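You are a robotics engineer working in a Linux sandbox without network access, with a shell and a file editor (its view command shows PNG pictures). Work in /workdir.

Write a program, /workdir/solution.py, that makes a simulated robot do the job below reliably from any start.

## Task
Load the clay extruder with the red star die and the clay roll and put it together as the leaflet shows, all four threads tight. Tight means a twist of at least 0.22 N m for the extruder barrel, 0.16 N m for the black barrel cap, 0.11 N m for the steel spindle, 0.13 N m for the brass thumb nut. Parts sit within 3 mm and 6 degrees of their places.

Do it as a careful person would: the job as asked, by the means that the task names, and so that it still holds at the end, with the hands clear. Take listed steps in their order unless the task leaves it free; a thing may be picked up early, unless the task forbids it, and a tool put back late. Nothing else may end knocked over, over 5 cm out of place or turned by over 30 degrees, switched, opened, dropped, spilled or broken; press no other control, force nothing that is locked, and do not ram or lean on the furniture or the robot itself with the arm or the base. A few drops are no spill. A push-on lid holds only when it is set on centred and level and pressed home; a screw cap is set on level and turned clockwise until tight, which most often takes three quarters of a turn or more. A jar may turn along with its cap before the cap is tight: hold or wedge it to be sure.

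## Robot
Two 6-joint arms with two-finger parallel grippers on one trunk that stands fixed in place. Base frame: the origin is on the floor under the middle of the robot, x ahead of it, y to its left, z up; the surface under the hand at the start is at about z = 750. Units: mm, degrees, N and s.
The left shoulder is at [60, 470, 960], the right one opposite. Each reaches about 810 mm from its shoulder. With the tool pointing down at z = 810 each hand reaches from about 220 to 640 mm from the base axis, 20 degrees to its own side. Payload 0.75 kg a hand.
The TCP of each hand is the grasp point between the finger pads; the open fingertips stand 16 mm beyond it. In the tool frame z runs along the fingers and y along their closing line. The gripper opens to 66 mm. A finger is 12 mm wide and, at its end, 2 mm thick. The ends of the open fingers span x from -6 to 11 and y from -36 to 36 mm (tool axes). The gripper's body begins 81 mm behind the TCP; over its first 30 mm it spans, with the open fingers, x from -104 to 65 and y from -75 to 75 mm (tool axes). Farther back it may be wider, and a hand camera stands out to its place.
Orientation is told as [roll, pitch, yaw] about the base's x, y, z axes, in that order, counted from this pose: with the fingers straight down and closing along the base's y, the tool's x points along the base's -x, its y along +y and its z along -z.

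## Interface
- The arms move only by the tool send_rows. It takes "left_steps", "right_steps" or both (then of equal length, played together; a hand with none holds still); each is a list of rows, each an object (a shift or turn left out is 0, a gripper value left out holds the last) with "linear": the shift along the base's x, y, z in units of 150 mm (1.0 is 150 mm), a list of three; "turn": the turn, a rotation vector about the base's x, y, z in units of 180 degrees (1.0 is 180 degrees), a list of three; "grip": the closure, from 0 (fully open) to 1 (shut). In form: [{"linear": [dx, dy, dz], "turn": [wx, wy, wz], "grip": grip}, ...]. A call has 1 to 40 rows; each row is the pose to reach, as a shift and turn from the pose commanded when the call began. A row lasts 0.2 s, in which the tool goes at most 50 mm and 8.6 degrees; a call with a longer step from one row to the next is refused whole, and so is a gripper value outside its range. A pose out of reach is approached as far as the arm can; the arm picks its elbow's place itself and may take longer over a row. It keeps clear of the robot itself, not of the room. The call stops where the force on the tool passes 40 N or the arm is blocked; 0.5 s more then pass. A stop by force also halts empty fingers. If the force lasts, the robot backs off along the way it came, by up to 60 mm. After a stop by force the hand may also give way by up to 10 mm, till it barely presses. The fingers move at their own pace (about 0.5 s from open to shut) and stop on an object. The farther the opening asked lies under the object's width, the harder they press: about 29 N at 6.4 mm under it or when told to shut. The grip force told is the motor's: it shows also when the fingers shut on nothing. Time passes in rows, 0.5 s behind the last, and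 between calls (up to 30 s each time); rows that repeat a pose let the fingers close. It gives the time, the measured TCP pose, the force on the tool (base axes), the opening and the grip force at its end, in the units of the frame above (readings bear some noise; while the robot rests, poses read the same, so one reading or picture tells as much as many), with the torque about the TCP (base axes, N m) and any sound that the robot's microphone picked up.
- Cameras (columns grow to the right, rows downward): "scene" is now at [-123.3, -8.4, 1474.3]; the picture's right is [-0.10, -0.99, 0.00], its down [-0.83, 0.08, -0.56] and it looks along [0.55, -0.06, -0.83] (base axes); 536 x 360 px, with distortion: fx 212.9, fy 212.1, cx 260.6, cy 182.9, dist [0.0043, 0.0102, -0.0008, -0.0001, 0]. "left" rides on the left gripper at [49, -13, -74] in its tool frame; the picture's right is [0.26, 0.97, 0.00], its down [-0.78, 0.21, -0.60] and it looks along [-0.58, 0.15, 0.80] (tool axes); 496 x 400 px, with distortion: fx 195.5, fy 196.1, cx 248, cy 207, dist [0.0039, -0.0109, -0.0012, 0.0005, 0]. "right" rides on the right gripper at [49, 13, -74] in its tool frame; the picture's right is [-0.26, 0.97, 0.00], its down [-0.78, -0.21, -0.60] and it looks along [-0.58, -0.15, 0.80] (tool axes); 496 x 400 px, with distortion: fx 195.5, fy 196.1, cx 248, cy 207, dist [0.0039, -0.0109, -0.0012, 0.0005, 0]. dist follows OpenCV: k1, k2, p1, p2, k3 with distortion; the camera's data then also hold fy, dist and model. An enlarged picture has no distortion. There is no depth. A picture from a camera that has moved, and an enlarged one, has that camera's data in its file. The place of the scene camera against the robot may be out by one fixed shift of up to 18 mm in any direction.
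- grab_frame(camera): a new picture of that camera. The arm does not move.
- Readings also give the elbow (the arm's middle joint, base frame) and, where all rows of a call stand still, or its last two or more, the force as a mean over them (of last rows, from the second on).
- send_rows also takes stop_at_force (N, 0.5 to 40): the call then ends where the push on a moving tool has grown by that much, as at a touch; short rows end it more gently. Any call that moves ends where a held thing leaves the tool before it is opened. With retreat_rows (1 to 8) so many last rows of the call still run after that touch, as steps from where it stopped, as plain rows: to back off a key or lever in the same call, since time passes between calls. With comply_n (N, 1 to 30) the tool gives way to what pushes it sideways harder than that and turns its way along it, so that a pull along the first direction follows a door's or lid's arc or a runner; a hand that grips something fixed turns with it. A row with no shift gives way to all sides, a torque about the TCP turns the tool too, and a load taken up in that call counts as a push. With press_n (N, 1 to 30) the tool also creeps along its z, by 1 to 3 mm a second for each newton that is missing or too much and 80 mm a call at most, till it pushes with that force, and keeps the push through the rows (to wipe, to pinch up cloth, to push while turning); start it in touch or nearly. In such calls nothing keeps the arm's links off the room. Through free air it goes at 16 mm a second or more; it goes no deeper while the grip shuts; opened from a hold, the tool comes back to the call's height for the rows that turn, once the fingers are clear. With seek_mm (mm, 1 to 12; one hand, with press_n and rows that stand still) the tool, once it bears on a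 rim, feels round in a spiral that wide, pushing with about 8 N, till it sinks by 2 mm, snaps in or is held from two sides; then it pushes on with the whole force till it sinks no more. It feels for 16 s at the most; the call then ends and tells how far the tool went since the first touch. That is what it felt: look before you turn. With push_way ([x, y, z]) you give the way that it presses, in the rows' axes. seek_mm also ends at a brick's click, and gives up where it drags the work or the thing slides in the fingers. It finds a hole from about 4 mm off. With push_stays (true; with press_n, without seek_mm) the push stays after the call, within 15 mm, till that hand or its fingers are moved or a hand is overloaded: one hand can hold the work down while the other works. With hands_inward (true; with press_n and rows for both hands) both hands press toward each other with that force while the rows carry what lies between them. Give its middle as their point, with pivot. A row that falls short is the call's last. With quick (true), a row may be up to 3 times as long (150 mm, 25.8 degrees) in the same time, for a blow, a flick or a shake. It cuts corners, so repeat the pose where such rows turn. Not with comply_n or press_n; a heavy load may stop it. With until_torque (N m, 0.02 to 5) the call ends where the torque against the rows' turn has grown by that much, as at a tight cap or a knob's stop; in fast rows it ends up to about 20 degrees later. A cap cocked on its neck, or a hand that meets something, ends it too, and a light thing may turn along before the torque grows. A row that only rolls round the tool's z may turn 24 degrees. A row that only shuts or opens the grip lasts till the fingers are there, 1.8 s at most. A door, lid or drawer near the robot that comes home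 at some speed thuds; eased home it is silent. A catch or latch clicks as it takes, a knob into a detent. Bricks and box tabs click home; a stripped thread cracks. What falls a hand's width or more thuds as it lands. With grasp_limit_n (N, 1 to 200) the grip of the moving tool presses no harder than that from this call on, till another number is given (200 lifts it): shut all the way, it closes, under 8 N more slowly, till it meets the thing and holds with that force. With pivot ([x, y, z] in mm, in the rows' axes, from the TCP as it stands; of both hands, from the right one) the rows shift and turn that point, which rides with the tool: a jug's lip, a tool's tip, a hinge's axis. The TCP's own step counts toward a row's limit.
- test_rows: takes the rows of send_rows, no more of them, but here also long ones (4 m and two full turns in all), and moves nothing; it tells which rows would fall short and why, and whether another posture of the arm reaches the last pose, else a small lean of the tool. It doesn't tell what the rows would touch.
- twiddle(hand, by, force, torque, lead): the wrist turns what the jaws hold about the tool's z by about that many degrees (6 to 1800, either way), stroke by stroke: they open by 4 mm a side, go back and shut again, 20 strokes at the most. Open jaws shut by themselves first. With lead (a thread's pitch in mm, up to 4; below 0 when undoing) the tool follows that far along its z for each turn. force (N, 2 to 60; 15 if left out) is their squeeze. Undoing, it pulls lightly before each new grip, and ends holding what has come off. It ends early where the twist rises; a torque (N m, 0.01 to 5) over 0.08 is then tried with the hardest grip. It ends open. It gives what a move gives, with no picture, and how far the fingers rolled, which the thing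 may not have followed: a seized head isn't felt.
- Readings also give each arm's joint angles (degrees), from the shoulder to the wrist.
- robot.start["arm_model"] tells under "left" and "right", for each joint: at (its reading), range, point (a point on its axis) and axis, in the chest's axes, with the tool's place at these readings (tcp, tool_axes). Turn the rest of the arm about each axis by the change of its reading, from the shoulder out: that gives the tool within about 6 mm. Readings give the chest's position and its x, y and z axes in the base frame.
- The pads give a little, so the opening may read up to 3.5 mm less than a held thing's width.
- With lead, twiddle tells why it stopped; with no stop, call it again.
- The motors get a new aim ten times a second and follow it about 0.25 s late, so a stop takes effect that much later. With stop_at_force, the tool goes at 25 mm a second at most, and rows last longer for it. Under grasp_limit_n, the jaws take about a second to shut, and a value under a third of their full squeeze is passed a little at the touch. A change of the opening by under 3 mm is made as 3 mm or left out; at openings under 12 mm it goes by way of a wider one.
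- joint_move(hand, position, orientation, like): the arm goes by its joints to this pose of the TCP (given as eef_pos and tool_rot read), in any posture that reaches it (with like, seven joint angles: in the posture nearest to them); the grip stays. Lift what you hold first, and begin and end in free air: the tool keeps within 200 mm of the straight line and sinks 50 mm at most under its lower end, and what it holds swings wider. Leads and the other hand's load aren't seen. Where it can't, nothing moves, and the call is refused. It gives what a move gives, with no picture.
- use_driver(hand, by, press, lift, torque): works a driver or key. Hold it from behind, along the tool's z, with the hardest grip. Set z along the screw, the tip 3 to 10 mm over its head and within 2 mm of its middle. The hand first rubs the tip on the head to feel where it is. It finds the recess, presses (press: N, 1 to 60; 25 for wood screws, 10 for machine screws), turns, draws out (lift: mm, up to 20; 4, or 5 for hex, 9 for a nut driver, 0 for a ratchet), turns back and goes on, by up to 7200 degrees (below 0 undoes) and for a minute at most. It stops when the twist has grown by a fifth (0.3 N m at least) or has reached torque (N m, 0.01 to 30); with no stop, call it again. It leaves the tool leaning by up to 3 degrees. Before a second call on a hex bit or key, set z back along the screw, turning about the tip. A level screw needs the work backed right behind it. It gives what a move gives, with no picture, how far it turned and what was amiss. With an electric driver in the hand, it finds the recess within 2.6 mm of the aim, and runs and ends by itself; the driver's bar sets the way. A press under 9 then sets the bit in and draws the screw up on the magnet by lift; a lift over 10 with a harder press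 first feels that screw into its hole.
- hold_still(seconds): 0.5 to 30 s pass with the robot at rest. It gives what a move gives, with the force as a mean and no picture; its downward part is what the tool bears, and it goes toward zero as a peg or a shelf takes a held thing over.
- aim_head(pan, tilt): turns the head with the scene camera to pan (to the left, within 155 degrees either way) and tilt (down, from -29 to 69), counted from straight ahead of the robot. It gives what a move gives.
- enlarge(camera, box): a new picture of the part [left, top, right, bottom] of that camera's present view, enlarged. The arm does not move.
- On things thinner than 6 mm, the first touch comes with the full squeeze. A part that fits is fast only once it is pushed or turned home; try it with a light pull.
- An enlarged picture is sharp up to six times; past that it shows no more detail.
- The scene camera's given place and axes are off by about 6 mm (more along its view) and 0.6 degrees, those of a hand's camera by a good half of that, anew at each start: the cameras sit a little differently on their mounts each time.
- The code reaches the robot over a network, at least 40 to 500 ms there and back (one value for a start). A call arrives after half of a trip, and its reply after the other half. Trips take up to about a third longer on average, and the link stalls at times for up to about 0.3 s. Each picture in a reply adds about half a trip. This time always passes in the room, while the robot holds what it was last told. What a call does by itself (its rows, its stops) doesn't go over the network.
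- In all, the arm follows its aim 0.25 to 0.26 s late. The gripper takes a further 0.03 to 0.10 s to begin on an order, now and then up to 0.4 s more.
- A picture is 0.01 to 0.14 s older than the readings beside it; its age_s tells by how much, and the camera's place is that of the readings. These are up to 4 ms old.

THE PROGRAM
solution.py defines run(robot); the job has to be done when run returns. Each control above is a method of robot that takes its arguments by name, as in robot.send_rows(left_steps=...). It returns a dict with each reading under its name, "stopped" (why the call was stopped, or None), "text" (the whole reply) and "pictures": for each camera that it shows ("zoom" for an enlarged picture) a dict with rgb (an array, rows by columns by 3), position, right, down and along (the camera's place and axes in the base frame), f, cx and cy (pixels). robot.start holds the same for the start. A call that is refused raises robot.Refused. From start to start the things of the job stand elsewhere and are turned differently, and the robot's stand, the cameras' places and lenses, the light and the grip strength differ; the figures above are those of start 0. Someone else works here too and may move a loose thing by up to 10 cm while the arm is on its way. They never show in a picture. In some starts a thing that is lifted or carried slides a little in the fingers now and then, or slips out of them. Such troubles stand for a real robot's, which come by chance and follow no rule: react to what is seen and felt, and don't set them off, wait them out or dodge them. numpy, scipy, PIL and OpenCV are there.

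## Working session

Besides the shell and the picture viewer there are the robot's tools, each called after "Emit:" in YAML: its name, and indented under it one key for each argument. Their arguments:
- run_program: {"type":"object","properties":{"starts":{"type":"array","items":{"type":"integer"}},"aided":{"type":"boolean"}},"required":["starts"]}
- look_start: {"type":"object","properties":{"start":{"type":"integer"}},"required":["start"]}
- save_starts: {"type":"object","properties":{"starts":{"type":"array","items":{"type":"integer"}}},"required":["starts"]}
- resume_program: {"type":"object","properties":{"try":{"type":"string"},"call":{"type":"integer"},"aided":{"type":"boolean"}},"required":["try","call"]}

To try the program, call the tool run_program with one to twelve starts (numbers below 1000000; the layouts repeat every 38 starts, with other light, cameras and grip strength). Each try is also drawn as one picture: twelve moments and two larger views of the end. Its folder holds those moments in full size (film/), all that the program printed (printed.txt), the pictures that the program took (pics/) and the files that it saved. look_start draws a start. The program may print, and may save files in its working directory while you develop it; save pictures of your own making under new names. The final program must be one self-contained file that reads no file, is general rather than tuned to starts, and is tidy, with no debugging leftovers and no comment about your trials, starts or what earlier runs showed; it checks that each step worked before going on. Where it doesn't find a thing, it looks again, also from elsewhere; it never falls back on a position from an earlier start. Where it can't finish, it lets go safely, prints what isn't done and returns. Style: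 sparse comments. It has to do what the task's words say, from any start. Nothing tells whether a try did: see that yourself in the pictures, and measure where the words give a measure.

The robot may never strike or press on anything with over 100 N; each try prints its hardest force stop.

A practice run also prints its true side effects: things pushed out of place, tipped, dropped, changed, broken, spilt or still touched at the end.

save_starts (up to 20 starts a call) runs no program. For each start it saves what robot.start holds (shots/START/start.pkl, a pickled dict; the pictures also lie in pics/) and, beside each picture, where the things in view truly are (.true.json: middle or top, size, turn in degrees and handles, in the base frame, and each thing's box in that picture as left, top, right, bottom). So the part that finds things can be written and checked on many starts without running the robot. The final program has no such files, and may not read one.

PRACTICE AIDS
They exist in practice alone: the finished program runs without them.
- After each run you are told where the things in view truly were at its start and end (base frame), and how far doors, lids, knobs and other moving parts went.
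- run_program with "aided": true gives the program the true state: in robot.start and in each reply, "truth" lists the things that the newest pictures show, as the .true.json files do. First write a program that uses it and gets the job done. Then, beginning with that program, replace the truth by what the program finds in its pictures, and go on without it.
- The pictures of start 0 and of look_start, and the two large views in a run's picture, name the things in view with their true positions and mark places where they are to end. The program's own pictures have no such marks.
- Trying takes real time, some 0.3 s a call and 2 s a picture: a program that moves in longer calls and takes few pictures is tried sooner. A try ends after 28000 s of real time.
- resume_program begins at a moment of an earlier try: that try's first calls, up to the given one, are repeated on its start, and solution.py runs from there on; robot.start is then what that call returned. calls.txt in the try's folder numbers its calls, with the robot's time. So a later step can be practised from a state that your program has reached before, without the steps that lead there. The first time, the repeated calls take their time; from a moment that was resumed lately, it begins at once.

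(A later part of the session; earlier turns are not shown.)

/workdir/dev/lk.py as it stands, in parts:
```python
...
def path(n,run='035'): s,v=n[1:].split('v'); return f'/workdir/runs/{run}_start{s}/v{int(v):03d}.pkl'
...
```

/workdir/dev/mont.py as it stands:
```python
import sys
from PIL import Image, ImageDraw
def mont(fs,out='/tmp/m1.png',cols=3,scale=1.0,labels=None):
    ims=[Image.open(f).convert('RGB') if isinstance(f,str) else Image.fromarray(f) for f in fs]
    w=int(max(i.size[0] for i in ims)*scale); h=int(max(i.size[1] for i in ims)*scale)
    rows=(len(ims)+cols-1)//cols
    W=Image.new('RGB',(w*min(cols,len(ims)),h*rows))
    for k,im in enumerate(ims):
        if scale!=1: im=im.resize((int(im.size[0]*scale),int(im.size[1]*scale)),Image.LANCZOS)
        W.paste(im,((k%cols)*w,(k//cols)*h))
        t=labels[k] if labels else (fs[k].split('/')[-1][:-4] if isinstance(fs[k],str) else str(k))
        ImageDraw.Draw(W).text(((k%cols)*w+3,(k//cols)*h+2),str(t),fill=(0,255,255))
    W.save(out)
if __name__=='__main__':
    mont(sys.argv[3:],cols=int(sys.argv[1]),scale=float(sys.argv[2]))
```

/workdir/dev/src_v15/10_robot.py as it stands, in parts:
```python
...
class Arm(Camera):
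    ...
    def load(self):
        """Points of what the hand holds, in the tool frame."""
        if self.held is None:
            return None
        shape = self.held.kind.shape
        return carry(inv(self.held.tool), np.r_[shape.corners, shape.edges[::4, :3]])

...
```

```bash
cd /workdir/dev; cat src/70_hands.py
```

```text
# ---------------------------------------------------------------- looking, reaching and gripping

RETREATS = ((20, 45, 0), (35, 30, 0), (45, 0, 0), (5, 50, 0), (25, 15, 0), (10, 20, 50), (5, 0, 70), (0, 30, 0),
            (15, 0, 0))
LIFTS = ((50, 0, 0), (45, 20, 0), (30, 0, 0), (25, 35, 0), (12, 0, 100))


def awkwardness(q):
    """What a posture costs; infinite where the arm cannot hold it."""
    with np.errstate(invalid="ignore", divide="ignore"):
        cost = (np.abs(q[..., 3]) / 120 + np.abs(q[..., 5]) / 240 + 25 / np.abs(q[..., 4]) + 20 / (q[..., 2] - 12)
                + 0.22 * np.maximum(39 - q[..., 2], 0) + 2 * ~within_limits(q, 9))
        return np.where(within_limits(q) & (np.abs(q[..., 4]) > 7) & (q[..., 2] > 23), cost, np.inf)


def nearest_turn(tools, T):
    return tools[np.einsum("nij,ij->n", tools[:, :3, :3], T[:3, :3]).argmax()]


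def raised_by(tools, height, back=0.0):
    """Tool poses drawn back along the fingers and lifted within the plane between them."""
    closing = tools[..., :3, 1]
    moved = tools.copy()
    moved[..., :3, 3] += height * unit(UP - closing * closing[..., 2:]) - back * tools[..., :3, 2]
    return moved


def sided_nut(view, place):
    """The nut's pose, or that turned over: its hole is chamfered at the foot, and its thread takes from there only."""
    eye = carry(inv(place), view.eye) - NUT.shape.middle
    facing, away = [place, place @ pose((0, 0, 13), (0, 180, 0))][::1 if eye[2] > 0 else -1]
    rim, face = (tones(view.sample(view.project(carry(facing, circle(r, 13, 48)[None, :, :3]))))[0] for r in (4.3, 5.9))
    note("chamfer", np.abs(rim - face).mean(), eye)
    return place if abs(eye[2]) < 0.25 * norm(eye) else away if np.abs(rim - face).mean() > 0.125 else facing


class Stance:
    """Tool poses that an arm can take one after the other, with the postures for them."""

    def __init__(self, arm, grip, cost, tools, joints):
        self.arm, self.grip, self.cost, self.tools, self.joints = arm, grip, cost, tools, joints


class Hands:
    """What both arms do with the things in the room."""

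    def __init__(self, robot):
        self.link = Link(robot)
        self.head = Head(self.link)
        self.arms = Arm(self.link, "left"), Arm(self.link, "right")
        self.board = self.room = self.taken = self.perched = None
        self.built, self.sighted, self.blanks = [], {}, []

    # ------------------------------------------------------------ getting ready

    def get_ready(self):
        retrying(self.start, (50, 56, 44, 50))

    def start(self, tilt):
        for arm in self.arms:
            if self.room is None:
                arm.swing(arm.home)
            else:
                self.park(arm)
        self.link.call("aim_head", pan=0, tilt=tilt)
        self.head.correction = np.eye(4)
        self.board = Board(self.head)
        self.room, self.built = Room(self.board.frame, self.arms), []
        self.survey(self.board.tiles)
        for arm in self.arms:
            self.calibrate(arm)
            self.park(arm)

    def over_board(self, arm, reach, swing, z, tilt=0, lean=0, roll=0):
        """Takes the hand over the board if it can get there."""
        swing += (arm.side * -self.board.frame[1, 3]) / 12
        out = pose(shoulder(arm.side) * [1, 1, 0], (0, 0, -arm.side * swing))
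        turn = spin(1, tilt) @ spin(0, arm.side * lean) @ TOOL_DOWN @ spin(2, arm.side * roll)
        q = np.clip(arm.postures(out @ shift(reach, 0, z) @ turn)[0], JOINT_LOW + 8, JOINT_HIGH - 8)
        free = np.isfinite(q).all() and self.room.arm_gaps(arm, q, arm.width, self.room.obstacles(arm))[0] > 14
        if free:
            self.go(arm, q)
            arm.rest()
        return free

    def calibrate(self, arm):
        """The hand's camera finds itself over the board from many postures."""
        arm.sightings = []
        for lookout in ((400, 35, 950, 0, 0, 0), (480, 50, 940, -25, 0, 70), (430, 25, 930, 10, 15, -80),
                        (500, 45, 960, 0, -15, 150), (620, 55, 940, -40, 0, -150), (520, 30, 920, -15, 25, 30),
                        (450, 55, 930, -10, -25, -40), (500, 45, 915, 0, 0, -130), (600, 50, 930, -40, -10, 110),
                        (560, 45, 950, -55, 0, 175), (540, 35, 940, -35, 0, 0), (470, 45, 950, -20, 10, -10)):
            if self.over_board(arm, *lookout):
                found = self.board.locate(arm.wide(), len(arm.sightings) < 3)
                note("cal", arm.name, None if found is None else np.r_[turn_between(arm.camera_now(), found[0]), found[0][:3, 3] - arm.camera_now()[:3, 3]])
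                if found is not None:
                    arm.learn(*found)
        if len(arm.sightings) < 5:
            raise Trouble(f"the {arm.name} camera cannot find itself over the board")

    # ------------------------------------------------------------ finding things

    def surveyor(self, tiles):
        view = top_view(tiles, self.board.frame)
        return Survey(self.room, view, self.board.colour(view))

    def move_assembly(self, change):
        for kind in self.built:
            self.room.places[kind] = change @ self.room.places[kind]

    def survey(self, tiles=None):
        """Finds the stand and the loose things with the scene camera."""
        if tiles is None:
            self.make_way(self.head)
            tiles = self.board.tiles_of(self.head)
        survey, places = self.surveyor(tiles), self.room.places
        if not self.built:
            survey.find_leaflet()
            score, stand = survey.find(STAND)
            note("survey", STAND, score, stand)
            if score < 0.4:
                raise Trouble("the stand is not to be seen")
            places[STAND], self.built = stand @ spin(2, 180 * faces_back(survey.view, [], stand)), [STAND]
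        else:
            survey.screens += [(kind.shape, places[kind]) for kind in self.built[1:]]
            score, stand = survey.judge(STAND, places[STAND])
            del survey.screens[len(self.room.fixed):]
            if score < 0.45:
                score, stand = survey.find(STAND)
            note("survey", STAND, score, stand)
            if score > 0.4:
                moved = inv(places[STAND]) @ stand
                moved = shift(*moved[:2, 3]) @ spin(2, wrap(heading(moved[:, 0]), 180))
                self.move_assembly(places[STAND] @ moved @ inv(places[STAND]))
        kept = {kind: T for kind, T in places.items() if kind in self.built or kind is self.perched}
        for kind, T in kept.items():
            survey.explain(kind.shape, T)
        found = survey.find_all([kind for kind in LOOSE if kind not in kept], 0.3)
        for kind, T in self.sighted.items():
            if kind in found and kind.distance(T, found[kind]) < 20:
                found[kind] = T
        self.room.places = {**kept, **found}
        return survey

    def seek(self, kind):
        """(score, pose) of a thing sought all over the table and on the stand, at last through the hands' cameras."""
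        best = (0.0, None)
        for camera, swing in [(self.head, None)] + list(itertools.product(self.arms, (55, 25))):
            if best[0] > 0.6:
                break
            known = self.room.things([kind, STAND]) + self.blanks
            if swing is not None:
                self.make_way(camera)
                if not self.over_board(camera, 390, swing, 1040, -12):
                    continue
                known += finger_screens(camera.tool, camera.width)
            survey = self.surveyor(self.board.tiles_of(camera, wide=True))
            survey.screens.append((STAND.shape, self.room.places[STAND]))
            for shape, T in known:
                survey.explain(shape, T)
            best = max(best, survey.find(kind), key=first)
            note("seek", kind, best[0])
        return best

    def screens(self, arm, but=(), tool=None):
        tool = arm.tool if tool is None else tool
        solids = finger_screens(tool, arm.width) + self.room.things(but)
        if arm.held is not None and arm.held.kind not in but:
            solids.append((arm.held.kind.shape, tool @ inv(arm.held.tool)))
        return solids

    def look(self, camera, kind, places, span, focus=None):
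        """An enlarged picture that takes in a thing, or a part of it, within span of these places."""
        points = np.concatenate([carry(T, kind.shape.corners if focus is None else focus) for T in places])
        points = np.concatenate([points + span * way for way in np.r_[np.eye(3), -np.eye(3)[:2]]])
        if camera is self.head:
            return Look(camera.close_up(points) or camera.wide(), self.room.things([kind]))
        camera.rest()
        view, screens = camera.close_up(points) or camera.wide(), self.screens(camera, [kind])
        if camera.held is not None and camera.held.kind is kind:
            return Look(view, screens, view.pose[:3, 2], camera.tool[:3, :3])
        return Look(view, screens)

    def viewpoint(self, arm, kind, focus, near):
        """Goes to a posture close to the given one from which the hand's camera sees that part of the thing."""
        T = self.room.places[kind]
        middle = carry(T, focus.mean(0))
        edges = kind.shape.edges[:, :3]
        edges = carry(T, edges[((edges >= focus.min(0)) & (edges <= focus.max(0))).all(1)][::3])
        facing = heading(arm.tool_at(near)[:3, 2] + 0.1 * unit(middle - shoulder(arm.side)))
        tools = []
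        for turn, down, aside, low, distance in itertools.product(
                (0, -25, 25), (25, 40, 55), (0, -30, 30), (0, 15, 28), (105, 140, 190)):
            sight = spin(2, facing + turn)[:3, :3] @ spin(1, down)[:3, 0]
            level = spin(2, facing + turn + aside) @ spin(1, down - low - 53) @ TOOL_DOWN
            tools.append(pose(middle - sight * distance - level[:3, :3] @ arm.mount[:3, 3]) @ level)
        tools = np.array(tools)
        q = arm.postures(tools)
        cost = awkwardness(q) + np.nan_to_num(np.abs(q - near) @ [2, 2, 2, 1, 1, 1]) / 100
        cost += norm(tools[:, :3, 3] - middle)[:, None] / 60
        solids, lens, best = self.room.obstacles(arm), copy.copy(arm.lens), (np.inf, None)
        for index in zip(*np.unravel_index(np.argsort(cost, axis=None), cost.shape)):
            if cost[index] >= best[0]:
                break
            tool = tools[index[0]]
            lens.pose = tool @ arm.mount
            if lens.margin(lens.project(middle)) < 45:
                continue
            total = cost[index] + 8 * (1 - in_sight(lens, edges, self.screens(arm, [kind], tool)).mean())
            if total < best[0] and self.room.arm_gaps(arm, q[index], arm.width, solids, arm.load())[0] > 8:
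                total += 0 if self.room.passable(arm, near, q[index], [near, q[index]], 10) else 4
                best = min(best, (total, q[index]), key=first)
        if best[1] is None:
            raise Trouble(f"no place from which to look at the {kind.name}")
        arm.trail.append(near)
        self.go(arm, best[1])

    def refit(self, look, kind, place):
        """(support, pose) of a thing thought to lie there; where it fits badly, other ways of lying are tried."""
        shape, middle = kind.shape, carry(place, kind.shape.middle)
        flat = self.room.edge_near(middle, shape.radius + 5) is None and kind is not self.perched
        tilt = 0.3 if flat and abs(place[2, 2]) > 0.99 else 5
        yaws = (0,) if kind.upright(place) else (0, -3, 3, -6, 6, -10, 10)
        guesses = [nudged(place, turn=(0, 0, yaw), about=middle) for yaw in yaws]
        best = look.find(shape, guesses, 12, (tilt, tilt, 4, 5, 5, 0.8 if flat else 3))
        propped = [kind.resting(tilt) for tilt in range(12, 180, 13)]
        for rests, tips, enough, least in ((kind.rests, (-9, 8, 16, 25, 35, 46), 0.85, 0.6), (propped, (), 0.55, 0.7)):
            if best[0] < enough and kind is not self.perched:
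                guesses = kind.lyings(middle, rests)
                guesses += self.room.tipped(guesses, middle, shape.radius + 5, tips)
                guesses = [shift(z=-self.room.clearance(shape, T)[0]) @ T for T in guesses]
                other = look.find(shape, guesses, 15, (5, 5, 5, 5, 5, 1 if flat else 2))
                best = other if other[0] > max(best[0] + 0.1, least) else best
        return best

    def sight(self, arm, kind):
        """Finds a loose thing anew with the hand's camera; tells whether it is where it was thought to be."""
        place, rival = self.room.places.pop(kind), LOOKALIKES.get(kind)
        self.sighted.pop(kind, None)
        look = self.look(arm, kind, [place], 14)
        support, seen = self.refit(look, kind, place)
        if rival is not None and rival not in self.built:
            rival_support, rival_seen = self.refit(look, rival, place)
            if rival_support > max(support + 0.04, 0.6):
                if rival in self.room.places:
                    self.room.places[kind] = self.room.places[rival]
                self.room.places[rival] = self.sighted[rival] = rival_seen
                raise Trouble(f"that is the {rival.name}, not the {kind.name}")
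        if support < 0.5:
            self.perched = None
            self.blanks.append((kind.shape, place))
            raise Trouble(f"the {kind.name} is not where it was")
        self.room.places[kind] = self.sighted[kind] = seen = sided_nut(look.view, seen) if kind is NUT else seen
        return kind.distance(seen, place) < 8 and angle_between(seen[:3, 2], place[:3, 2]) < 5

    # ------------------------------------------------------------ moving

    def stance(self, arm, grip, paths, solids, extra=0.0):
        """The best of these paths of tool poses, or None."""
        q = np.moveaxis(arm.postures(paths), 2, 1)
        cost = awkwardness(q).max(-1) + np.reshape(extra, (-1, 1))
        with np.errstate(invalid="ignore"):
            cost += 1.2 * (np.abs(q[:, :, 0, 3] - arm.joints[3]) > 120)
            cost[~(np.abs(np.diff(q, axis=2)).max((2, 3)) < 55)] = np.inf
        best = None
        for index in zip(*np.unravel_index(np.argsort(cost, axis=None), cost.shape)):
            if cost[index] >= (np.inf if best is None else best.cost):
                break
            gap = self.room.arm_gaps(arm, q[index], grip.opening, solids).min()
            total = cost[index] + 0.5 * max(3 - gap, 0) + 3 * max(-gap, 0)
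            if gap > (-6 if grip is arm.held else -3) and (best is None or total < best.cost):
                best = Stance(arm, grip, total, paths[index[0]], q[index])
        return best

    def go(self, arm, q):
        for stop in self.room.route(arm, q):
            arm.trail.append(arm.joints)
            arm.swing(stop)

    def park(self, arm):
        if not arm.parked:
            self.go(arm, arm.home)

    def make_way(self, camera):
        for arm in self.arms:
            if arm is not camera:
                self.park(arm)

    def back_off(self, arm, moves):
        """Draws the hand away by the freest of the moves (up, back, level back); tells how far it fell short."""
        solids, tool, ways = self.room.obstacles(arm), arm.tool, []
        for rank, (height, back, level) in enumerate(moves):
            raised = raised_by(tool, height, back)
            try:
                path = arm.line_path(raised, arm.joints, 8)
                path += arm.line_path(nudged(raised, -level * unit(tool[:3, 2] * [1, 1, 0])), path[-1], 8)
            except Trouble:
                continue
            gaps = self.room.arm_gaps(arm, path, arm.width, solids, arm.load())
            crowding = -2 * min(gaps.min(), 0) - 0.8 * min(gaps[-1], 12)
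            ways.append((rank / 2 + crowding + min(awkwardness(np.array(path)).max(), 20) / 2, path))
        if not ways:
            return 0.0
        path = min(ways, key=first)[1]
        arm.follow(path)
        return norm((arm.tool_at(path[-1]) - arm.tool)[:3, 3])

    # ------------------------------------------------------------ taking and leaving

    def pickings(self, arm, grip, place):
        """How the arm can come to this grip on a thing at that place, or None."""
        kind = grip.kind
        tools = place @ kind.turns @ grip.tool
        paths = np.stack([raised_by(tools, 20, 40), raised_by(tools, 12), tools], 1)
        solids = self.room.obstacles(arm, [kind], parked=True) + [(kind.shape, place)]
        return self.stance(arm, grip, paths, solids, angle_between(tools[:, :3, 2], -UP) / 60)

    def pick(self, stance):
        arm, grip, kind = stance.arm, stance.grip, stance.grip.kind
        self.make_way(arm)
        arm.grip(grip.opening)
        self.go(arm, stance.joints[0])
        for _ in range(2):
            if self.sight(arm, kind):
                break
            stance = self.pickings(arm, grip, self.room.places[kind])
            if stance is None:
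                raise Trouble(f"the {kind.name} needs another grip")
            self.go(arm, stance.joints[0])
        turns = spin(2, np.arange(0, 360, kind.period or 1))
        tool = nearest_turn(self.sighted.pop(kind) @ turns @ grip.tool, stance.tools[-1])
        above = 6 if kind is SLIDE and kind is self.perched else 12
        arm.line(raised_by(tool, 1.5 * above))
        arm.settle(raised_by(tool, above), 1.5)
        arm.line(raised_by(tool, 2), 5)
        arm.settle(tool, 1.2, upright=0.6)
        self.perched = None
        arm.grip(0, grasp_limit_n=kind.squeeze)
        note("shut", arm.width, arm.reading("gripper_force"))
        if not -6 < arm.width - grip.width < 2.5:
            raise Trouble(f"the fingers missed the {kind.name}")
        arm.held, self.taken = grip.measured(arm.tool, tool @ inv(grip.tool)), stance
        del self.room.places[kind]
        self.lift(arm)
        self.check_hold(arm)

    def scrape_clear(self, kind):
        """Draws a thing away from an edge under which it lies too close for a finger."""
        corners, ways = carry(self.room.places[kind], kind.shape.corners), []
        edge = self.room.edge_near(corners.mean(0), kind.shape.radius)
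        beyond = np.zeros(1) if edge is None else carry(inv(edge), corners)[:, 0]
        for arm, blade in itertools.product(self.arms, BLADES if beyond.min() < 11 and beyond.mean() > 0 else ()):
            paths = [[edge @ shift(x, 0, z) @ turn @ blade.tool for x, z in ((-14, 30), (-14, 2), (10, 2))]
                     for turn in spin(2, np.arange(0, 360, 30))]
            ways.append(self.stance(arm, blade, np.array(paths), self.room.obstacles(arm, [kind], True), blade.cost))
        if not any(ways):
            raise Trouble(f"neither hand can take the {kind.name}")
        stance = min(filter(None, ways), key=lambda way: way.cost)
        arm, tool = stance.arm, stance.tools[1]
        self.make_way(arm)
        arm.grip(0)
        self.go(arm, stance.joints[0])
        arm.settle(nudged(tool, 4 * UP), 1.5, upright=0.6)
        stroke = [(0, 0), (0, -3), (0, -6), *((x, -6) for x in range(0, 25, 2)), (24, -6), (19, 5), (14, 20), (14, 35)]
        arm.trace([nudged(tool, x * edge[:3, 0] + z * UP) for x, z in stroke])
        arm.grip(Arm.OPEN)
        self.sighted.pop(kind, None)

    def lift(self, arm):
        short = self.back_off(arm, LIFTS)
        note("lift", short)
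        if short > 18:
            self.abandon(arm, "does not come free")

    def measure_hold(self, arm, doubt=0.1):
        """Sees how the thing sits in the fingers; tells whether it could. A large slip has to be seen more clearly."""
        kind, best = arm.held.kind, (0.0, None)
        slight = [(angle, 0) for angle in (0, -4, 4, -9, 9)]
        large = [*itertools.product((0, -4, 4), (0, -4, 4, -8, 8)), *itertools.product(range(-60, 61, 5), [0])]
        for slips, span, handicap in ((slight, 5, 0.0), (large, 14, doubt)):
            if best[0] < 0.8:
                along, closing, pads = arm.camera_now()[:3, 2], arm.tool[:3, 1], arm.tool[:3, 3]
                guesses = [nudged(arm.carried, depth * along, angle * closing, pads) for angle, depth in slips]
                look = self.look(arm, kind, guesses, span)
                support, place = look.find(kind.shape, guesses, span, (2.5, 5, 2.5, 2.5, 1.2, 2.5))
                best = max(best, (support - handicap, arm.held.measured(arm.tool, place)), key=first)
        if best[0] > 0.52:
            arm.held = best[1]
        return best[0] > 0.52

    def check_hold(self, arm):
        """The slide is seen end on, where edges behind it can feign a slip: that has to show from two places."""
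        arm.rest()
        before = arm.held
        if not (before.fits(arm.width) and self.measure_hold(arm)):
            raise Trouble(f"the {before.kind.name} is not in the fingers as it should be")
        if before.kind is SLIDE and before.slip(arm.held) > 6:
            slipped, arm.held = arm.held, before
            self.back_off(arm, LIFTS[2:4])
            arm.held = min(arm.held, slipped, key=before.slip) if self.measure_hold(arm) else slipped
            note("slip?", before.slip(slipped), before.slip(arm.held))

    def let_go(self, arm, width):
        arm.relax()
        if arm.held is not None:
            self.room.places[arm.held.kind] = arm.carried
        arm.grip(width, grasp_limit_n=200)
        arm.held = None
        self.back_off(arm, RETREATS)

    def abandon(self, arm, reason):
        """Leaves the held thing where it is, rather than drag on what it is caught in."""
        grip = arm.held
        self.let_go(arm, grip.opening)
        raise Trouble(f"the {grip.kind.name} {reason}")

    def restings(self, kind):
        """(cost, pose) for the ways in which a thing can rest at free spots that are handy for both arms."""
        spots = carry(self.board.frame, plane_grid(BOARD_HALF - 35, 25.0, 12.0).reshape(-1, 3))
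        room = self.room.gaps(spots[:, None], kind.shape.radius, self.room.fixed + self.room.things([kind]), 120.0)
        reach = np.maximum(*(norm((spots - shoulder(arm.side))[:, :2]) for arm in self.arms))
        cost = np.where(room > 5, reach - 3 * np.minimum(room, 45), np.inf)
        for _ in range(7):
            if np.isfinite(cost).any():
                spot = spots[cost.argmin()]
                cost[norm(spots - spot) < 60] = np.inf
                for rank, rest in enumerate(kind.firm_rests):
                    for yaw in [0] if kind.upright(rest) else range(0, kind.period or 360, 30):
                        yield 2.0 * rank, pose(spot - [0, 0, 12], (0, 0, yaw)) @ rest

    def put_down(self, stance):
        """Makes up for a slip in the fingers, unless that would take the hand into something."""
        arm, planned, kind = stance.arm, stance.tools[-1], stance.grip.kind
        self.go(arm, arm.posture_near(nudged(planned, (0, 0, 35)), stance.joints[-1]))
        self.measure_hold(arm)
        turns = spin(2, np.arange(0, 360, kind.period or 1))
        tool = nearest_turn(planned @ inv(stance.grip.tool) @ turns @ arm.held.tool, planned)
        q = arm.posture_near(tool, stance.joints[-1])
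        if np.isnan(q).any() or self.room.arm_gaps(arm, q, arm.width, self.room.obstacles(arm))[0] < -8:
            tool = nudged(planned, -min(self.room.clearance(kind.shape, planned @ inv(arm.held.tool))[0], 0) * UP)
            note("put down as planned", tool[2, 3] - planned[2, 3])
        arm.line(nudged(tool, (0, 0, 12)), 8)
        arm.settle(nudged(tool, (0, 0, 8)), 2.0)
        for depth in (1.5, 2.5, 4):
            arm.line(nudged(tool, (0, 0, -depth)), 3)
            if arm.tool[2, 3] < tool[2, 3] + 1:
                break
        self.let_go(arm, stance.grip.opening)

    def lay_aside(self, arm):
        self.lift(arm)
        ways = [(cost, self.pickings(arm, arm.held, place)) for cost, place in self.restings(arm.held.kind)]
        self.put_down(min([(cost + s.cost, s) for cost, s in ways if s], key=first, default=(0, self.taken))[1])

    def free_hand(self, arm, tries):
        """Puts down what is still held, unless it is stuck, and draws the hand back."""
        for _ in range(2):
            if arm.held is not None:
                arm.rest()
                if arm.width < 4:
                    arm.held = None
                else:
                    with contextlib.suppress(Trouble):
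                        self.lay_aside(arm)
        if arm.held is not None or (tries < 3 and not arm.parked):
            self.let_go(arm, min(arm.width + 16, Arm.OPEN))
        self.park(arm)

    def free_hands(self):
        for arm in self.arms:
            retrying(functools.partial(self.free_hand, arm), range(5))
```

```bash
cd /workdir/dev; python3 - <<'E'
import json,glob,os
for r in ('061_start35','061_start301'):
    print(r)
    for f in sorted(glob.glob(f'../runs/{r}/pics/*.json'),key=lambda f:int(os.path.basename(f).split('_')[0]))[:140]:
        d=json.load(open(f))
        n=os.path.basename(f)
        if int(n.split('_')[0])>100: print(n, [round(x) for x in d['position']], round(d['f']), round(d['cx']), round(d['cy']),end=' | ')
        if int(n.split('_')[0])>190: break
    print()
E
sed -n 86,175p ../runs/061_start301/calls.txt | tr '\n' ';'
```

```text
061_start35
103_right.json [302, -156, 1000] 196 248 207 | 105_zoom.json [-115, 0, 1484] 1340 -204 60 | 106_zoom.json [-115, 0, 1484] 1464 138 50 | 107_zoom.json [-115, 0, 1484] 1464 538 50 | 108_zoom.json [-115, 0, 1484] 1284 828 68 | 109_zoom.json [-115, 0, 1484] 1563 -214 291 | 110_zoom.json [-115, 0, 1484] 1563 144 291 | 111_zoom.json [-115, 0, 1484] 1563 518 291 | 112_zoom.json [-115, 0, 1484] 1513 845 287 | 117_zoom.json [558, 485, 887] 860 235 574 | 129_zoom.json [549, 469, 884] 890 252 358 | 132_zoom.json [491, 86, 942] 457 275 489 | 136_zoom.json [482, 82, 927] 901 241 353 | 150_zoom.json [483, 81, 901] 891 241 353 | 156_zoom.json [-115, 0, 1484] 1340 -204 60 | 157_zoom.json [-115, 0, 1484] 1464 138 50 | 158_zoom.json [-115, 0, 1484] 1464 538 50 | 159_zoom.json [-115, 0, 1484] 1284 828 68 | 160_zoom.json [-115, 0, 1484] 1563 -214 291 | 161_zoom.json [-115, 0, 1484] 1563 144 291 | 162_zoom.json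 [-115, 0, 1484] 1563 518 291 | 163_zoom.json [-115, 0, 1484] 1513 845 287 | 164_zoom.json [-115, 0, 1484] 1565 334 363 | 166_zoom.json [-115, 0, 1484] 1340 -204 60 | 167_zoom.json [-115, 0, 1484] 1464 138 50 | 168_zoom.json [-115, 0, 1484] 1464 538 50 | 169_zoom.json [-115, 0, 1484] 1284 828 68 | 170_zoom.json [-115, 0, 1484] 1563 -214 291 | 171_zoom.json [-115, 0, 1484] 1563 144 291 | 172_zoom.json [-115, 0, 1484] 1563 518 291 | 173_zoom.json [-115, 0, 1484] 1513 845 287 | 178_zoom.json [272, 180, 918] 370 217 371 | 184_zoom.json [-115, 0, 1484] 1340 -204 60 | 185_zoom.json [-115, 0, 1484] 1464 138 50 | 186_zoom.json [-115, 0, 1484] 1464 538 50 | 187_zoom.json [-115, 0, 1484] 1284 828 68 | 188_zoom.json [-115, 0, 1484] 1563 -214 291 | 189_zoom.json [-115, 0, 1484] 1563 144 291 | 190_zoom.json [-115, 0, 1484] 1563 518 291 | 191_zoom.json [-115, 0, 1484] 1513 845 287 | 
061_start301
102_right.json [310, -141, 1000] 196 248 207 | 104_zoom.json [-115, 0, 1484] 1247 -205 65 | 106_zoom.json [-115, 0, 1484] 1247 120 65 | 107_zoom.json [-115, 0, 1484] 1246 470 71 | 108_zoom.json [-115, 0, 1484] 1249 790 71 | 109_zoom.json [-115, 0, 1484] 1249 -147 267 | 110_zoom.json [-115, 0, 1484] 1249 138 267 | 111_zoom.json [-115, 0, 1484] 1247 440 267 | 112_zoom.json [-115, 0, 1484] 1249 722 267 | 117_zoom.json [558, 484, 887] 901 228 587 | 131_zoom.json [549, 467, 884] 911 260 362 | 134_zoom.json [492, 86, 942] 454 277 487 | 139_zoom.json [482, 78, 925] 933 241 356 | 151_zoom.json [484, 78, 900] 921 243 357 | 157_zoom.json [-115, 0, 1484] 1247 -205 65 | 158_zoom.json [-115, 0, 1484] 1247 120 65 | 159_zoom.json [-115, 0, 1484] 1246 470 71 | 160_zoom.json [-115, 0, 1484] 1249 790 71 | 161_zoom.json [-115, 0, 1484] 1249 -147 267 | 162_zoom.json [-115, 0, 1484] 1249 138 267 | 163_zoom.json [-115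, 0, 1484] 1247 440 267 | 164_zoom.json [-115, 0, 1484] 1249 722 267 | 165_zoom.json [-115, 0, 1484] 1249 292 327 | 167_zoom.json [-115, 0, 1484] 1247 -205 65 | 168_zoom.json [-115, 0, 1484] 1247 120 65 | 169_zoom.json [-115, 0, 1484] 1246 470 71 | 170_zoom.json [-115, 0, 1484] 1249 790 71 | 171_zoom.json [-115, 0, 1484] 1249 -147 267 | 172_zoom.json [-115, 0, 1484] 1249 138 267 | 173_zoom.json [-115, 0, 1484] 1247 440 267 | 174_zoom.json [-115, 0, 1484] 1249 722 267 | 175_zoom.json [-115, 0, 1484] 1247 -205 65 | 177_zoom.json [-115, 0, 1484] 1247 120 65 | 178_zoom.json [-115, 0, 1484] 1246 470 71 | 179_zoom.json [-115, 0, 1484] 1249 790 71 | 180_zoom.json [-115, 0, 1484] 1171 -479 72 | 181_zoom.json [-115, 0, 1484] 1135 1032 80 | 182_zoom.json [-115, 0, 1484] 1249 -147 267 | 183_zoom.json [-115, 0, 1484] 1249 138 267 | 184_zoom.json [-115, 0, 1484] 1247 440 267 | 185_zoom.json [-115, 0, 1484] 1249 722 267 | 186_zoom.json [-115, 0, 1484] 1249 -427 267 | 187_zoom.json [-115, 0, 1484] 1249 1002 273 | 188_zoom.json [-115, 0, 1484] 1247 -99 422 | 189_zoom.json [-115, 0, 1484] 1249 156 422 | 190_zoom.json [-115, 0, 1484] 1249 423 428 | 191_zoom.json [-115, 0, 1484] 1249 672 428 | 
86 131.9 s joint_move;87 132.2 s enlarge;88 132.4 s enlarge;89 132.8 s enlarge;90 133.0 s enlarge;91 133.2 s enlarge;92 133.4 s enlarge;93 133.7 s enlarge;94 133.9 s enlarge;95 141.4 s send_rows;96 143.9 s joint_move;97 145.1 s hold_still;98 145.2 s enlarge;99 146.7 s send_rows;100 147.7 s send_rows;101 148.8 s send_rows;102 149.8 s send_rows;103 151.1 s send_rows;104 152.1 s send_rows;105 153.2 s send_rows;106 154.9 s send_rows;107 157.3 s send_rows;108 158.4 s hold_still;109 159.6 s hold_still;110 159.8 s enlarge;111 162.6 s joint_move;112 163.7 s hold_still;113 163.9 s enlarge;114 165.1 s joint_move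;115 166.2 s hold_still;116 167.4 s hold_still;117 167.5 s enlarge;118 168.9 s send_rows;119 170.0 s send_rows;120 171.2 s send_rows;121 172.3 s send_rows;122 173.3 s send_rows;123 174.4 s send_rows;124 175.6 s send_rows;125 176.9 s send_rows;126 177.9 s send_rows;127 179.1 s hold_still;128 179.2 s enlarge;129 180.5 s send_rows;130 181.8 s send_rows;131 184.3 s send_rows;132 186.4 s joint_move;133 186.5 s enlarge;134 186.7 s enlarge;135 187.0 s enlarge;136 187.2 s enlarge;137 187.4 s enlarge;138 187.6 s enlarge;139 187.8 s enlarge;140 188.0 s enlarge;141 212.9 s enlarge;142 213.3 s enlarge;143 213.6 s enlarge;144 213.8 s enlarge;145 214.0 s enlarge;146 214.2 s enlarge;147 214.5 s enlarge;148 214.7 s enlarge;149 214.9 s enlarge;150 236.7 s enlarge;151 236.9 s enlarge;152 237.1 s enlarge;153 237.4 s enlarge;154 237.6 s enlarge;155 237.8 s enlarge;156 238.1 s enlarge;157 238.3 s enlarge;158 238.5 s enlarge;159 238.7 s enlarge;160 238.9 s enlarge;161 239.2 s enlarge;162 239.4 s enlarge;163 239.6 s enlarge;164 239.8 s enlarge;165 240.0 s enlarge;166 240.3 s enlarge;167 240.5 s enlarge;168 248.6 s joint_move;169 249.8 s hold_still;170 249.9 s enlarge;171 250.2 s enlarge;172 250.4 s enlarge;173 250.6 s enlarge;174 250.8 s enlarge;175 251.0 s enlarge;
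```

```bash
cd /workdir/dev; sed -n 1,330p src/80_job.py
```

```text
# ---------------------------------------------------------------- the job

class Step:
    """Heights are those of the part's foot over the stand's: where it enters, is let go and ends.

    Fingers that come within `rim` of the axis land on the host. `slips` long strokes finish a slow-rising thread."""

    def __init__(self, kind, host, focus, entry, rest, seat, turns=0, torque=0.0, twists=(), slips=0, rim=0.0):
        self.kind, self.host, self.focus, self.rim = kind, host, block_corners(*focus), rim
        self.entry, self.rest, self.seat = entry, rest, seat
        self.turns, self.torque, self.twists, self.slips = turns, torque, twists, slips
        self.period = 90 if kind is HANDLE else kind.period


LEANS = (0, -15, 15, -28, -40, -52, -62, -75, -90)
STEPS = [Step(DIE, STAND, (-22, 22, -22, 22, 0, 19), 74, 66, 66, rim=23),
         Step(BARREL, DIE, (-20, 20, -20, 20, 65, 93), 84, 68, 62.2, 3, 0.22, grips(52, 13, 7, LEANS)),
         Step(CLAY, BARREL, (-15, 15, -15, 15, 50, 57), 154, 115, 84, rim=23),
         Step(PISTON, BARREL, (-15, 15, -15, 15, 10, 25), 154, 141.5, 140),
         Step(CAP, BARREL, (-25, 25, -25, 25, 18, 41), 154, 149, 143, 3, 0.16, grips(48, 18, 9, LEANS)),
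         Step(SPINDLE, CAP, (-16, 16, -16, 16, 36, 73), 183, 170.6, 164.6, 4, 0.11, grips(30, 43, 8, LEANS)),
         Step(HANDLE, SPINDLE, (-56, 56, -12, 12, 0, 13), 236.5, 213.5, 213.5),
         Step(NUT, SPINDLE, (-14, 14, -14, 14, 0, 14), 236.5, 231, 225, 6, 0.13, grips(27, 9, 5, LEANS), 3),
         Step(SLIDE, STAND, (-56, 56, -28, 28, 0, 17), 21, 12, 12)]
FOCUS = {STAND: block_corners(-35, 35, -30, 30, 55, 76), **{step.kind: step.focus for step in STEPS}}
STANDING = (0.2, 0.2, 2.5, 4, 4, 0.5)
RAILS = block_corners(-62, 62, -62, 62, 0, 22)
SLIDE_END = pose((0, -15, 0), (0, 0, 90))
SLIDE_WAYS = (((-80, 28), (-80, 8), (-45, 8), (-12, 8), (0, 0)), ((-98, 28), (-98, 15), (-45, 15), (6, 9), (0, 0)))


def groping(count, height):
    """Moves (x, y, z, twist) for a part caught at that height: a hop to the next spot of a spiral, and a rub there."""
    x, y = 1.05 * np.sqrt(count - 1) * np.array([np.cos(2.4 * count), np.sin(2.4 * count)])
    hop = [(x, y, height + z, 0) for z in (4, 4, 2, 0, -2)] if count > 1 else []
    turns = np.linspace(0, 2 * np.pi, 17)[1:]
    sway = 2.5 * np.sqrt(np.abs(np.sin(turns / 2)))
    z, twist = max(height - 4.5, -4), min(3 + count, 6)
    return hop + [(x + r * np.cos(1.5 * a), y + r * np.sin(1.5 * a), z, twist * np.sin(2 * a))
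                  for r, a in zip(sway, turns)]


class Job(Hands):
    def __init__(self, robot):
        super().__init__(robot)
        self.square, self.to_turn, self.signs, self.slips = 0.0, 0.0, 0, 0
        self.tried, self.unseen, self.felt = [], [], []

    def goal(self, kind, height):
        return self.room.places[STAND] @ shift(z=height) @ (SLIDE_END if kind is SLIDE else spin(2, self.square))

    def turned(self, tools, angle, centre=None):
        centre = self.room.places[STAND][:3, 3] if centre is None else centre
        return pose(centre) @ spin(2, angle) @ pose(-centre) @ tools

    # ------------------------------------------------------------ planning

    def placings(self, arm, grip, step):
        """How the arm can bring a part in this grip to its place, or None."""
        solids = self.room.obstacles(arm, [step.kind], parked=True)
        places = self.goal(step.kind, step.rest) @ spin(2, np.arange(0, 360, step.period or 6))
        tools = places @ grip.tool
        if step.kind is SLIDE:
            paths = np.array([[T @ shift(x, 0, z) @ grip.tool for x, z in way] for T, way in zip(places, SLIDE_WAYS)])
            return self.stance(arm, grip, np.concatenate([paths, raised_by(tools, 8, 30)[:, None]], 1), solids, (0, 5))
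        paths = np.stack([shift(z=step.entry - step.rest + 18) @ tools, tools, raised_by(tools, 20, 40)], 1)
        twisting = awkwardness(arm.postures(self.turned(tools, -45))).min(-1) if step.turns else 0.0
        return self.stance(arm, grip, paths, solids, 0.5 * np.minimum(twisting, 4))

    def ways_to_pick(self, place, choices):
        """(cost, stance) for each of the choices (cost, arm, grip) that can take a thing there, best first."""
        ways = [(cost, self.pickings(arm, grip, place)) for cost, arm, grip in choices]
        return sorted([(cost + stance.cost, stance) for cost, stance in ways if stance], key=first)

    def plan(self, step):
        """How to take the part, if at all, and where to put it down first if it cannot go straight to its place."""
        kind, place = step.kind, self.room.places[step.kind]
        anyhow = [(grip.cost + self.tried.count((arm, grip)), arm, grip) for arm in self.arms for grip in kind.grips]
        placings = [(cost, self.placings(arm, grip, step)) for cost, arm, grip in anyhow if grip not in kind.spare]
        finals = sorted([(cost + 2 * s.cost, s.arm, s.grip) for cost, s in placings if s], key=first)
        if not finals:
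            raise Trouble(f"neither hand can put the {kind.name} in its place")
        best = min([(cost, stance, None) for cost, stance in self.ways_to_pick(place, finals)],
                   key=first, default=(np.inf, None, None))
        firsts = self.ways_to_pick(place, anyhow)[:8] if best[0] > finals[0][0] + 9 else []
        for extra, between in self.restings(kind) if firsts else ():
            downs = self.ways_to_pick(between, [(cost + extra + 4, s.arm, s.grip) for cost, s in firsts])
            if downs and downs[0][0] + finals[0][0] + 1 < best[0]:
                cost, down = downs[0]
                nexts = self.ways_to_pick(between, finals[:14])
                cost += nexts[0][0] if nexts else 60
                if cost < best[0]:
                    best = (cost, next(s for _, s in firsts if (s.arm, s.grip) == (down.arm, down.grip)), down)
        note("plan", kind, best[0], finals[0][0], *((best[1].arm.name, best[1].grip.pitch, best[1].grip.tool[:3, 3]) if best[1] else ()), best[2] and best[2].tools[-1][:3, 3])
        return best[1:]

    def strokes(self, step):
        """The arm and grip with the longest easy stroke: a stance whose poses run clockwise."""
        best = None
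        for arm, grip in itertools.product(self.arms, step.twists):
            solids = self.room.obstacles(arm, [step.kind], parked=True)
            tools = self.goal(step.kind, step.seat) @ spin(2, -np.arange(0, 360, 5)) @ grip.tool
            high = shift(z=step.rest - step.seat) @ tools
            postures = [arm.postures(T).swapaxes(0, 1) for T in (tools, high, raised_by(high, 20, 40))]
            for q, upper, away in zip(*postures):
                cost = np.maximum.reduce([awkwardness(q), awkwardness(upper), awkwardness(away)])
                cost[~(np.abs(np.roll(q, -1, 0) - q).max(1) < 14)] = np.inf
                good = np.isfinite(cost)
                if good.any():
                    cost[good] += np.where(self.room.arm_gaps(arm, q[good], grip.opening, solids) > 0.5, 0, np.inf)
                for count in (25, 19, 15, 11, 8, 6):
                    runs = (np.arange(72)[:, None] + np.arange(count)) % 72
                    total = cost[runs].max(1) + grip.cost / 2 + 45 / count + self.tried.count((arm, grip))
                    if total.min() < (np.inf if best is None else best.cost):
                        run = runs[total.argmin()]
                        best = Stance(arm, grip, total.min(), tools[run], q[run])
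        if best is None:
            raise Trouble(f"neither hand can turn the {step.kind.name}")
        note("strokes", best.arm.name, best.grip.pitch, best.cost, 5 * len(best.tools) - 5, best.joints[0], best.joints[-1])
        return best

    # ------------------------------------------------------------ looking at the assembly

    def find_axis(self, arm, kind, near):
        """Looks at a part of the assembly and moves the whole to where that is seen."""
        self.viewpoint(arm, kind, FOCUS[kind], near)
        place, middle = self.room.places[kind], FOCUS[kind].mean(0)
        support, seen = self.look(arm, kind, [place], 7, FOCUS[kind]).find(kind.shape, [place], 7, STANDING)
        if support < 0.45:
            raise Trouble(f"the {kind.name} is not where it should be")
        self.move_assembly(shift(*(carry(seen, middle) - carry(place, middle))[:2]))

    def find_rails(self, arm, near):
        """Fits the stand's foot, and makes sure at which end of the rails the stop is."""
        self.viewpoint(arm, STAND, RAILS, near)
        stand = self.room.places[STAND]
        look = self.look(arm, STAND, [stand], 9, RAILS)
        support, seen = look.find(STAND.shape, [stand @ spin(2, yaw) for yaw in (0, -2, 2, -4, 4)], 7, STANDING)
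        if support < 0.45:
            raise Trouble("the stand's rails are not to be seen")
        self.move_assembly(seen @ inv(stand))
        if self.perched is None and faces_back(look.view, look.screens, seen):
            self.room.places[STAND] = seen @ spin(2, 180)
            raise Trouble("the stand faces the other way")

    def find_square(self, arm):
        """Sees how the spindle's square is turned."""
        look = self.look(arm, SPINDLE, [self.room.places[SPINDLE]], 2, SQUARE.corners)
        _, place = look.fit(SPINDLE.shape, self.room.places[SPINDLE], (0.2, 0.2, 0.2, 1, 1, 1), (1.5, 0.8, 0.45))
        fits = [look.fit(SQUARE, place @ spin(2, yaw), (0.1, 0.1, 8, 0.6, 0.6, 0.6), (1, 0.6, 0.4, 0.25, 0.25))
                for yaw in range(0, 90, 6)]
        support, seen = max(fits, key=first)
        note("square", support, wrap(heading((inv(self.goal(SPINDLE, 0)) @ seen)[:3, 0]), 90), heading(seen[:3, 0]), truth(self, SPINDLE))
        if support > 0.6:
            self.square += wrap(heading((inv(self.goal(SPINDLE, 0)) @ seen)[:3, 0]), 90)

    def find_slide(self):
        """(support, pose) of the slide near the rails, by what it hides of the stand and the board."""
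        place = self.room.places[STAND]
        look = self.look(self.head, STAND, [place], 25, RAILS)
        look.screens = self.room.things([STAND, SLIDE])
        view, stand = look.view, look.find(STAND.shape, [place], 5, STANDING)[1]
        points = carry(stand, plane_grid((70, 115), 1.0, 13.0)).reshape(-1, 3)
        on_board = (np.abs(carry(inv(self.board.frame), points)[:, :2]) < BOARD_HALF - 12).all(1)
        points = points[on_board & in_sight(view, points, look.screens + [(STAND.shape, stand)])]
        pale = view.sample(view.project(points)[None], paints(view.rgb, self.board.colour(view))["pale"])[0]

        def covered(T):
            return pale[SLIDE.shape.hides(carry(inv(T), points), carry(inv(T), view.eye), -0.6)]

        def merit(T):
            """What the picture leaves open goes by where the slide was pushed to."""
            return np.sum(covered(T) - 0.4) - 4 * min(SLIDE.distance(T, home), 10)

        seen = home = stand @ shift(z=12) @ SLIDE_END
        along, aside = [shift(x) for x in range(-45, 10)], [shift(y=y) for y in range(-8, 9)]
        turns, finely = spin(2, np.arange(-12, 12.1, 1.5)), [shift(x / 2) for x in range(-8, 9)]
        for moves in (along, turns, aside, turns, aside, finely):
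            seen = max((seen @ move for move in moves), key=merit)
        return covered(seen).sum() / max(len(covered(seen)), 500), place @ inv(stand) @ seen

    def hues(self, view, T):
        """The log ratios red/green and green/blue over a patch round this pose, by the scene camera."""
        return true_tones(view.sample(view.project(carry(T, plane_grid((9, 9), 1.0, 0.0)))), self.board.wood)[1:]

    def seen_in_place(self, step):
        """(support, pose) of a part on the assembly by the scene camera; clay and piston are told by colour alone."""
        kind, goal = step.kind, self.goal(step.kind, step.seat)
        if kind is SLIDE:
            return self.find_slide()
        if kind in (CLAY, PISTON):
            barrel = self.room.places[BARREL]
            red, yellow = self.hues(self.look(self.head, BARREL, [barrel], 0).view, barrel @ shift(z=92))
            return np.mean((yellow > red / 5.5) & (yellow < red) if kind is CLAY else yellow >= red), goal
        goal = self.room.places[kind] if kind in self.built else goal
        turns = range(0, kind.period or 1, 5)
        guesses = [goal @ pose((0, 0, z), (0, 0, yaw)) for z in (0, -2, 2, 4, 6, 8, 10, 12) for yaw in turns]
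        look = self.look(self.head, kind, guesses, 5)
        support, seen = look.find(kind.shape, guesses, 1.5, (0.5, 0.5, 3, 0.7, 0.7, 2))
        if kind is DIE:
            support *= np.mean(self.hues(look.view, seen @ shift(z=18))[0] > 0.15)
        return support, seen

    def check_not_fallen(self, kind, found, least=0.6):
        """A part that should be in its place but is more clearly found elsewhere is loose again."""
        note("fallen?", kind, found[0], least)
        if found[0] > least:
            self.built.remove(kind)
            self.room.places[kind] = found[1]
            raise Trouble(f"the {kind.name} did not stay in its place")

    def inspect(self, step):
        """Checks that a part which the hand has left is in its place."""
        kind = step.kind
        self.survey()
        support, seen = self.seen_in_place(step)
        off = inv(self.goal(kind, step.seat)) @ seen
        note("inspect", kind, support, off[:3, 3], heading(off[:, 0]), truth(self, kind))
        askew = kind is SLIDE and (not -2.2 < off[0, 3] < 4 or abs(off[1, 3]) > 3.5 or abs(heading(off[:, 0])) > 6)
        if support < 0.5:
            self.check_not_fallen(kind, self.seek(kind))
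            self.unseen.append(kind)
        elif askew or off[2, 3] > {DIE: 5.5, HANDLE: 6.5}.get(kind, np.inf):
            self.built.remove(kind)
            self.room.places[kind], self.perched = seen, kind if off[0, 3] > -38 else None
            raise Trouble(f"the {kind.name} is not seated")

    def take_stock(self, step):
        """After a mishap the part may have fallen off its place, or into it."""
        kind, survey = step.kind, self.survey()
        if kind in self.built:
            support = self.seen_in_place(step)[0]
            found = self.seek(kind) if support < 0.6 else survey.find(kind)
            self.check_not_fallen(kind, found, min(support + 0.1, 0.6) if step.turns else 0.6)
        elif kind is not self.perched and survey.scores.get(kind, 0.0) < 0.6:
            support, seen = self.seen_in_place(step)
            note("in place?", kind, support)
            if support > 0.66:
                self.count_in(step, seen if kind is HANDLE else self.goal(kind, step.seat))

    def count_in(self, step, place):
        self.built.append(step.kind)
        self.room.places[step.kind] = place @ shift(z=step.seat - (inv(self.room.places[STAND]) @ place)[2, 3])
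        self.to_turn, self.felt, self.signs, self.slips = 360.0 * step.turns, [0.0, 0.0], 0, 0

    # ------------------------------------------------------------ putting in

    def placing(self, arm, grip, step):
        stance = self.placings(arm, grip, step)
        if stance is None:
            raise Trouble(f"the {step.kind.name} cannot be put in place as it is held")
        return stance

    def fetch(self, step):
        """Takes the part in a grip in which it can go in, by way of the board if need be; gives the arm."""
        kind = step.kind
        for _ in range(4):
            score = self.survey().scores.get(kind, 0.0)
            if kind is not self.perched and score < (0.55 if len(self.tried) > 1 else 0.3):
                score, place = self.seek(kind)
                if score < 0.35:
                    raise Trouble(f"the {kind.name} is nowhere to be seen")
                self.room.places[kind] = place
            taking, down = self.plan(step)
            if taking is None:
                self.scrape_clear(kind)
                continue
            self.tried.append((taking.arm, taking.grip))
            if down is None and kind is SLIDE:
                self.make_way(taking.arm)
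                self.find_rails(taking.arm, self.placing(taking.arm, taking.grip, step).joints[0])
            self.pick(taking)
            if down is None:
                return taking.arm
            self.put_down(down)
        raise Trouble(f"no good grip on the {kind.name} was found")

    def bring(self, arm, step):
        """Takes the held part to just before its place; gives the tool's poses on the way in."""
        if step.kind is not SLIDE:
            self.find_axis(arm, step.host, self.placing(arm, arm.held, step).joints[0])
        if step.kind is HANDLE:
            self.find_square(arm)
        stance = self.placing(arm, arm.held, step)
        note("placing", stance.cost, stance.joints[1])
        self.go(arm, stance.joints[0])
        self.check_hold(arm)
        return stance.tools[:-1] @ inv(stance.grip.tool) @ arm.held.tool

    def insert(self, arm, tool, depth):
        """Lowers the held part by `depth` to the tool's pose, groping where it catches; gives that pose as felt."""
        foot = inv(arm.held.tool)[:3, 3]

        def off():
            return carry(arm.tool, foot) - carry(tool, foot)

        for above, stride in ((8, 6), (4, 3)):
            if off()[2] > depth + above + 1:
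                arm.line(nudged(tool, (0, 0, depth + above)), stride)
        arm.settle(nudged(tool, (0, 0, depth + 2.5)), 0.9, foot)
        note("over", off(), turn_between(tool, arm.tool))
        catches, lowest = 0, off()[2]
        home, inside = min(depth / 4, 3), 4 if arm.held.kind is HANDLE else max(depth - 5, 4)
        while lowest > 1.2 and catches < (1 if lowest < home else 2 if lowest < 2.5 else 4 if lowest < inside else 14):
            if catches:
                moves = groping(catches, lowest)
            else:
                moves = [(0, 0, z, 0) for z in np.linspace(lowest, max(lowest - 7, -3), 4)[1:]]
            arm.trace([nudged(tool, move[:3], move[3] * UP, carry(tool, foot)) for move in moves])
            note("down", catches, off(), turn_between(tool, arm.tool), arm.reading("force"))
            if off()[2] > max(lowest - 1.5, 1.2):
                catches += 1
                continue
            lowest = off()[2]
            if catches:
                tool = nudged(tool, off() * [0.8, 0.8, 0], turn_between(tool, arm.tool) * UP, carry(tool, foot))
            catches = 0
        return tool

    @staticmethod
    def let_settle(arm):
        """Opens the fingers for a moment, so that the part lies flat on what is under it."""
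        arm.relax()
        arm.follow([arm.width + 7, 0])
        if not arm.held.fits(arm.width):
            raise Trouble(f"the fingers lost the {arm.held.kind.name}")

    def draw_out(self, arm, way):
```

```bash
cd /workdir/dev; python3 mont.py 4 0.9 ../runs/061_start35/pics/{008,108,159,169,187}_zoom.png ../runs/061_start301/pics/{108,160,170,179}_zoom.png ../runs/061_start35/pics/000_scene.png ../runs/061_start301/film/05*.png ../runs/061_start301/film/06*.png
```

```text
(no output)
```

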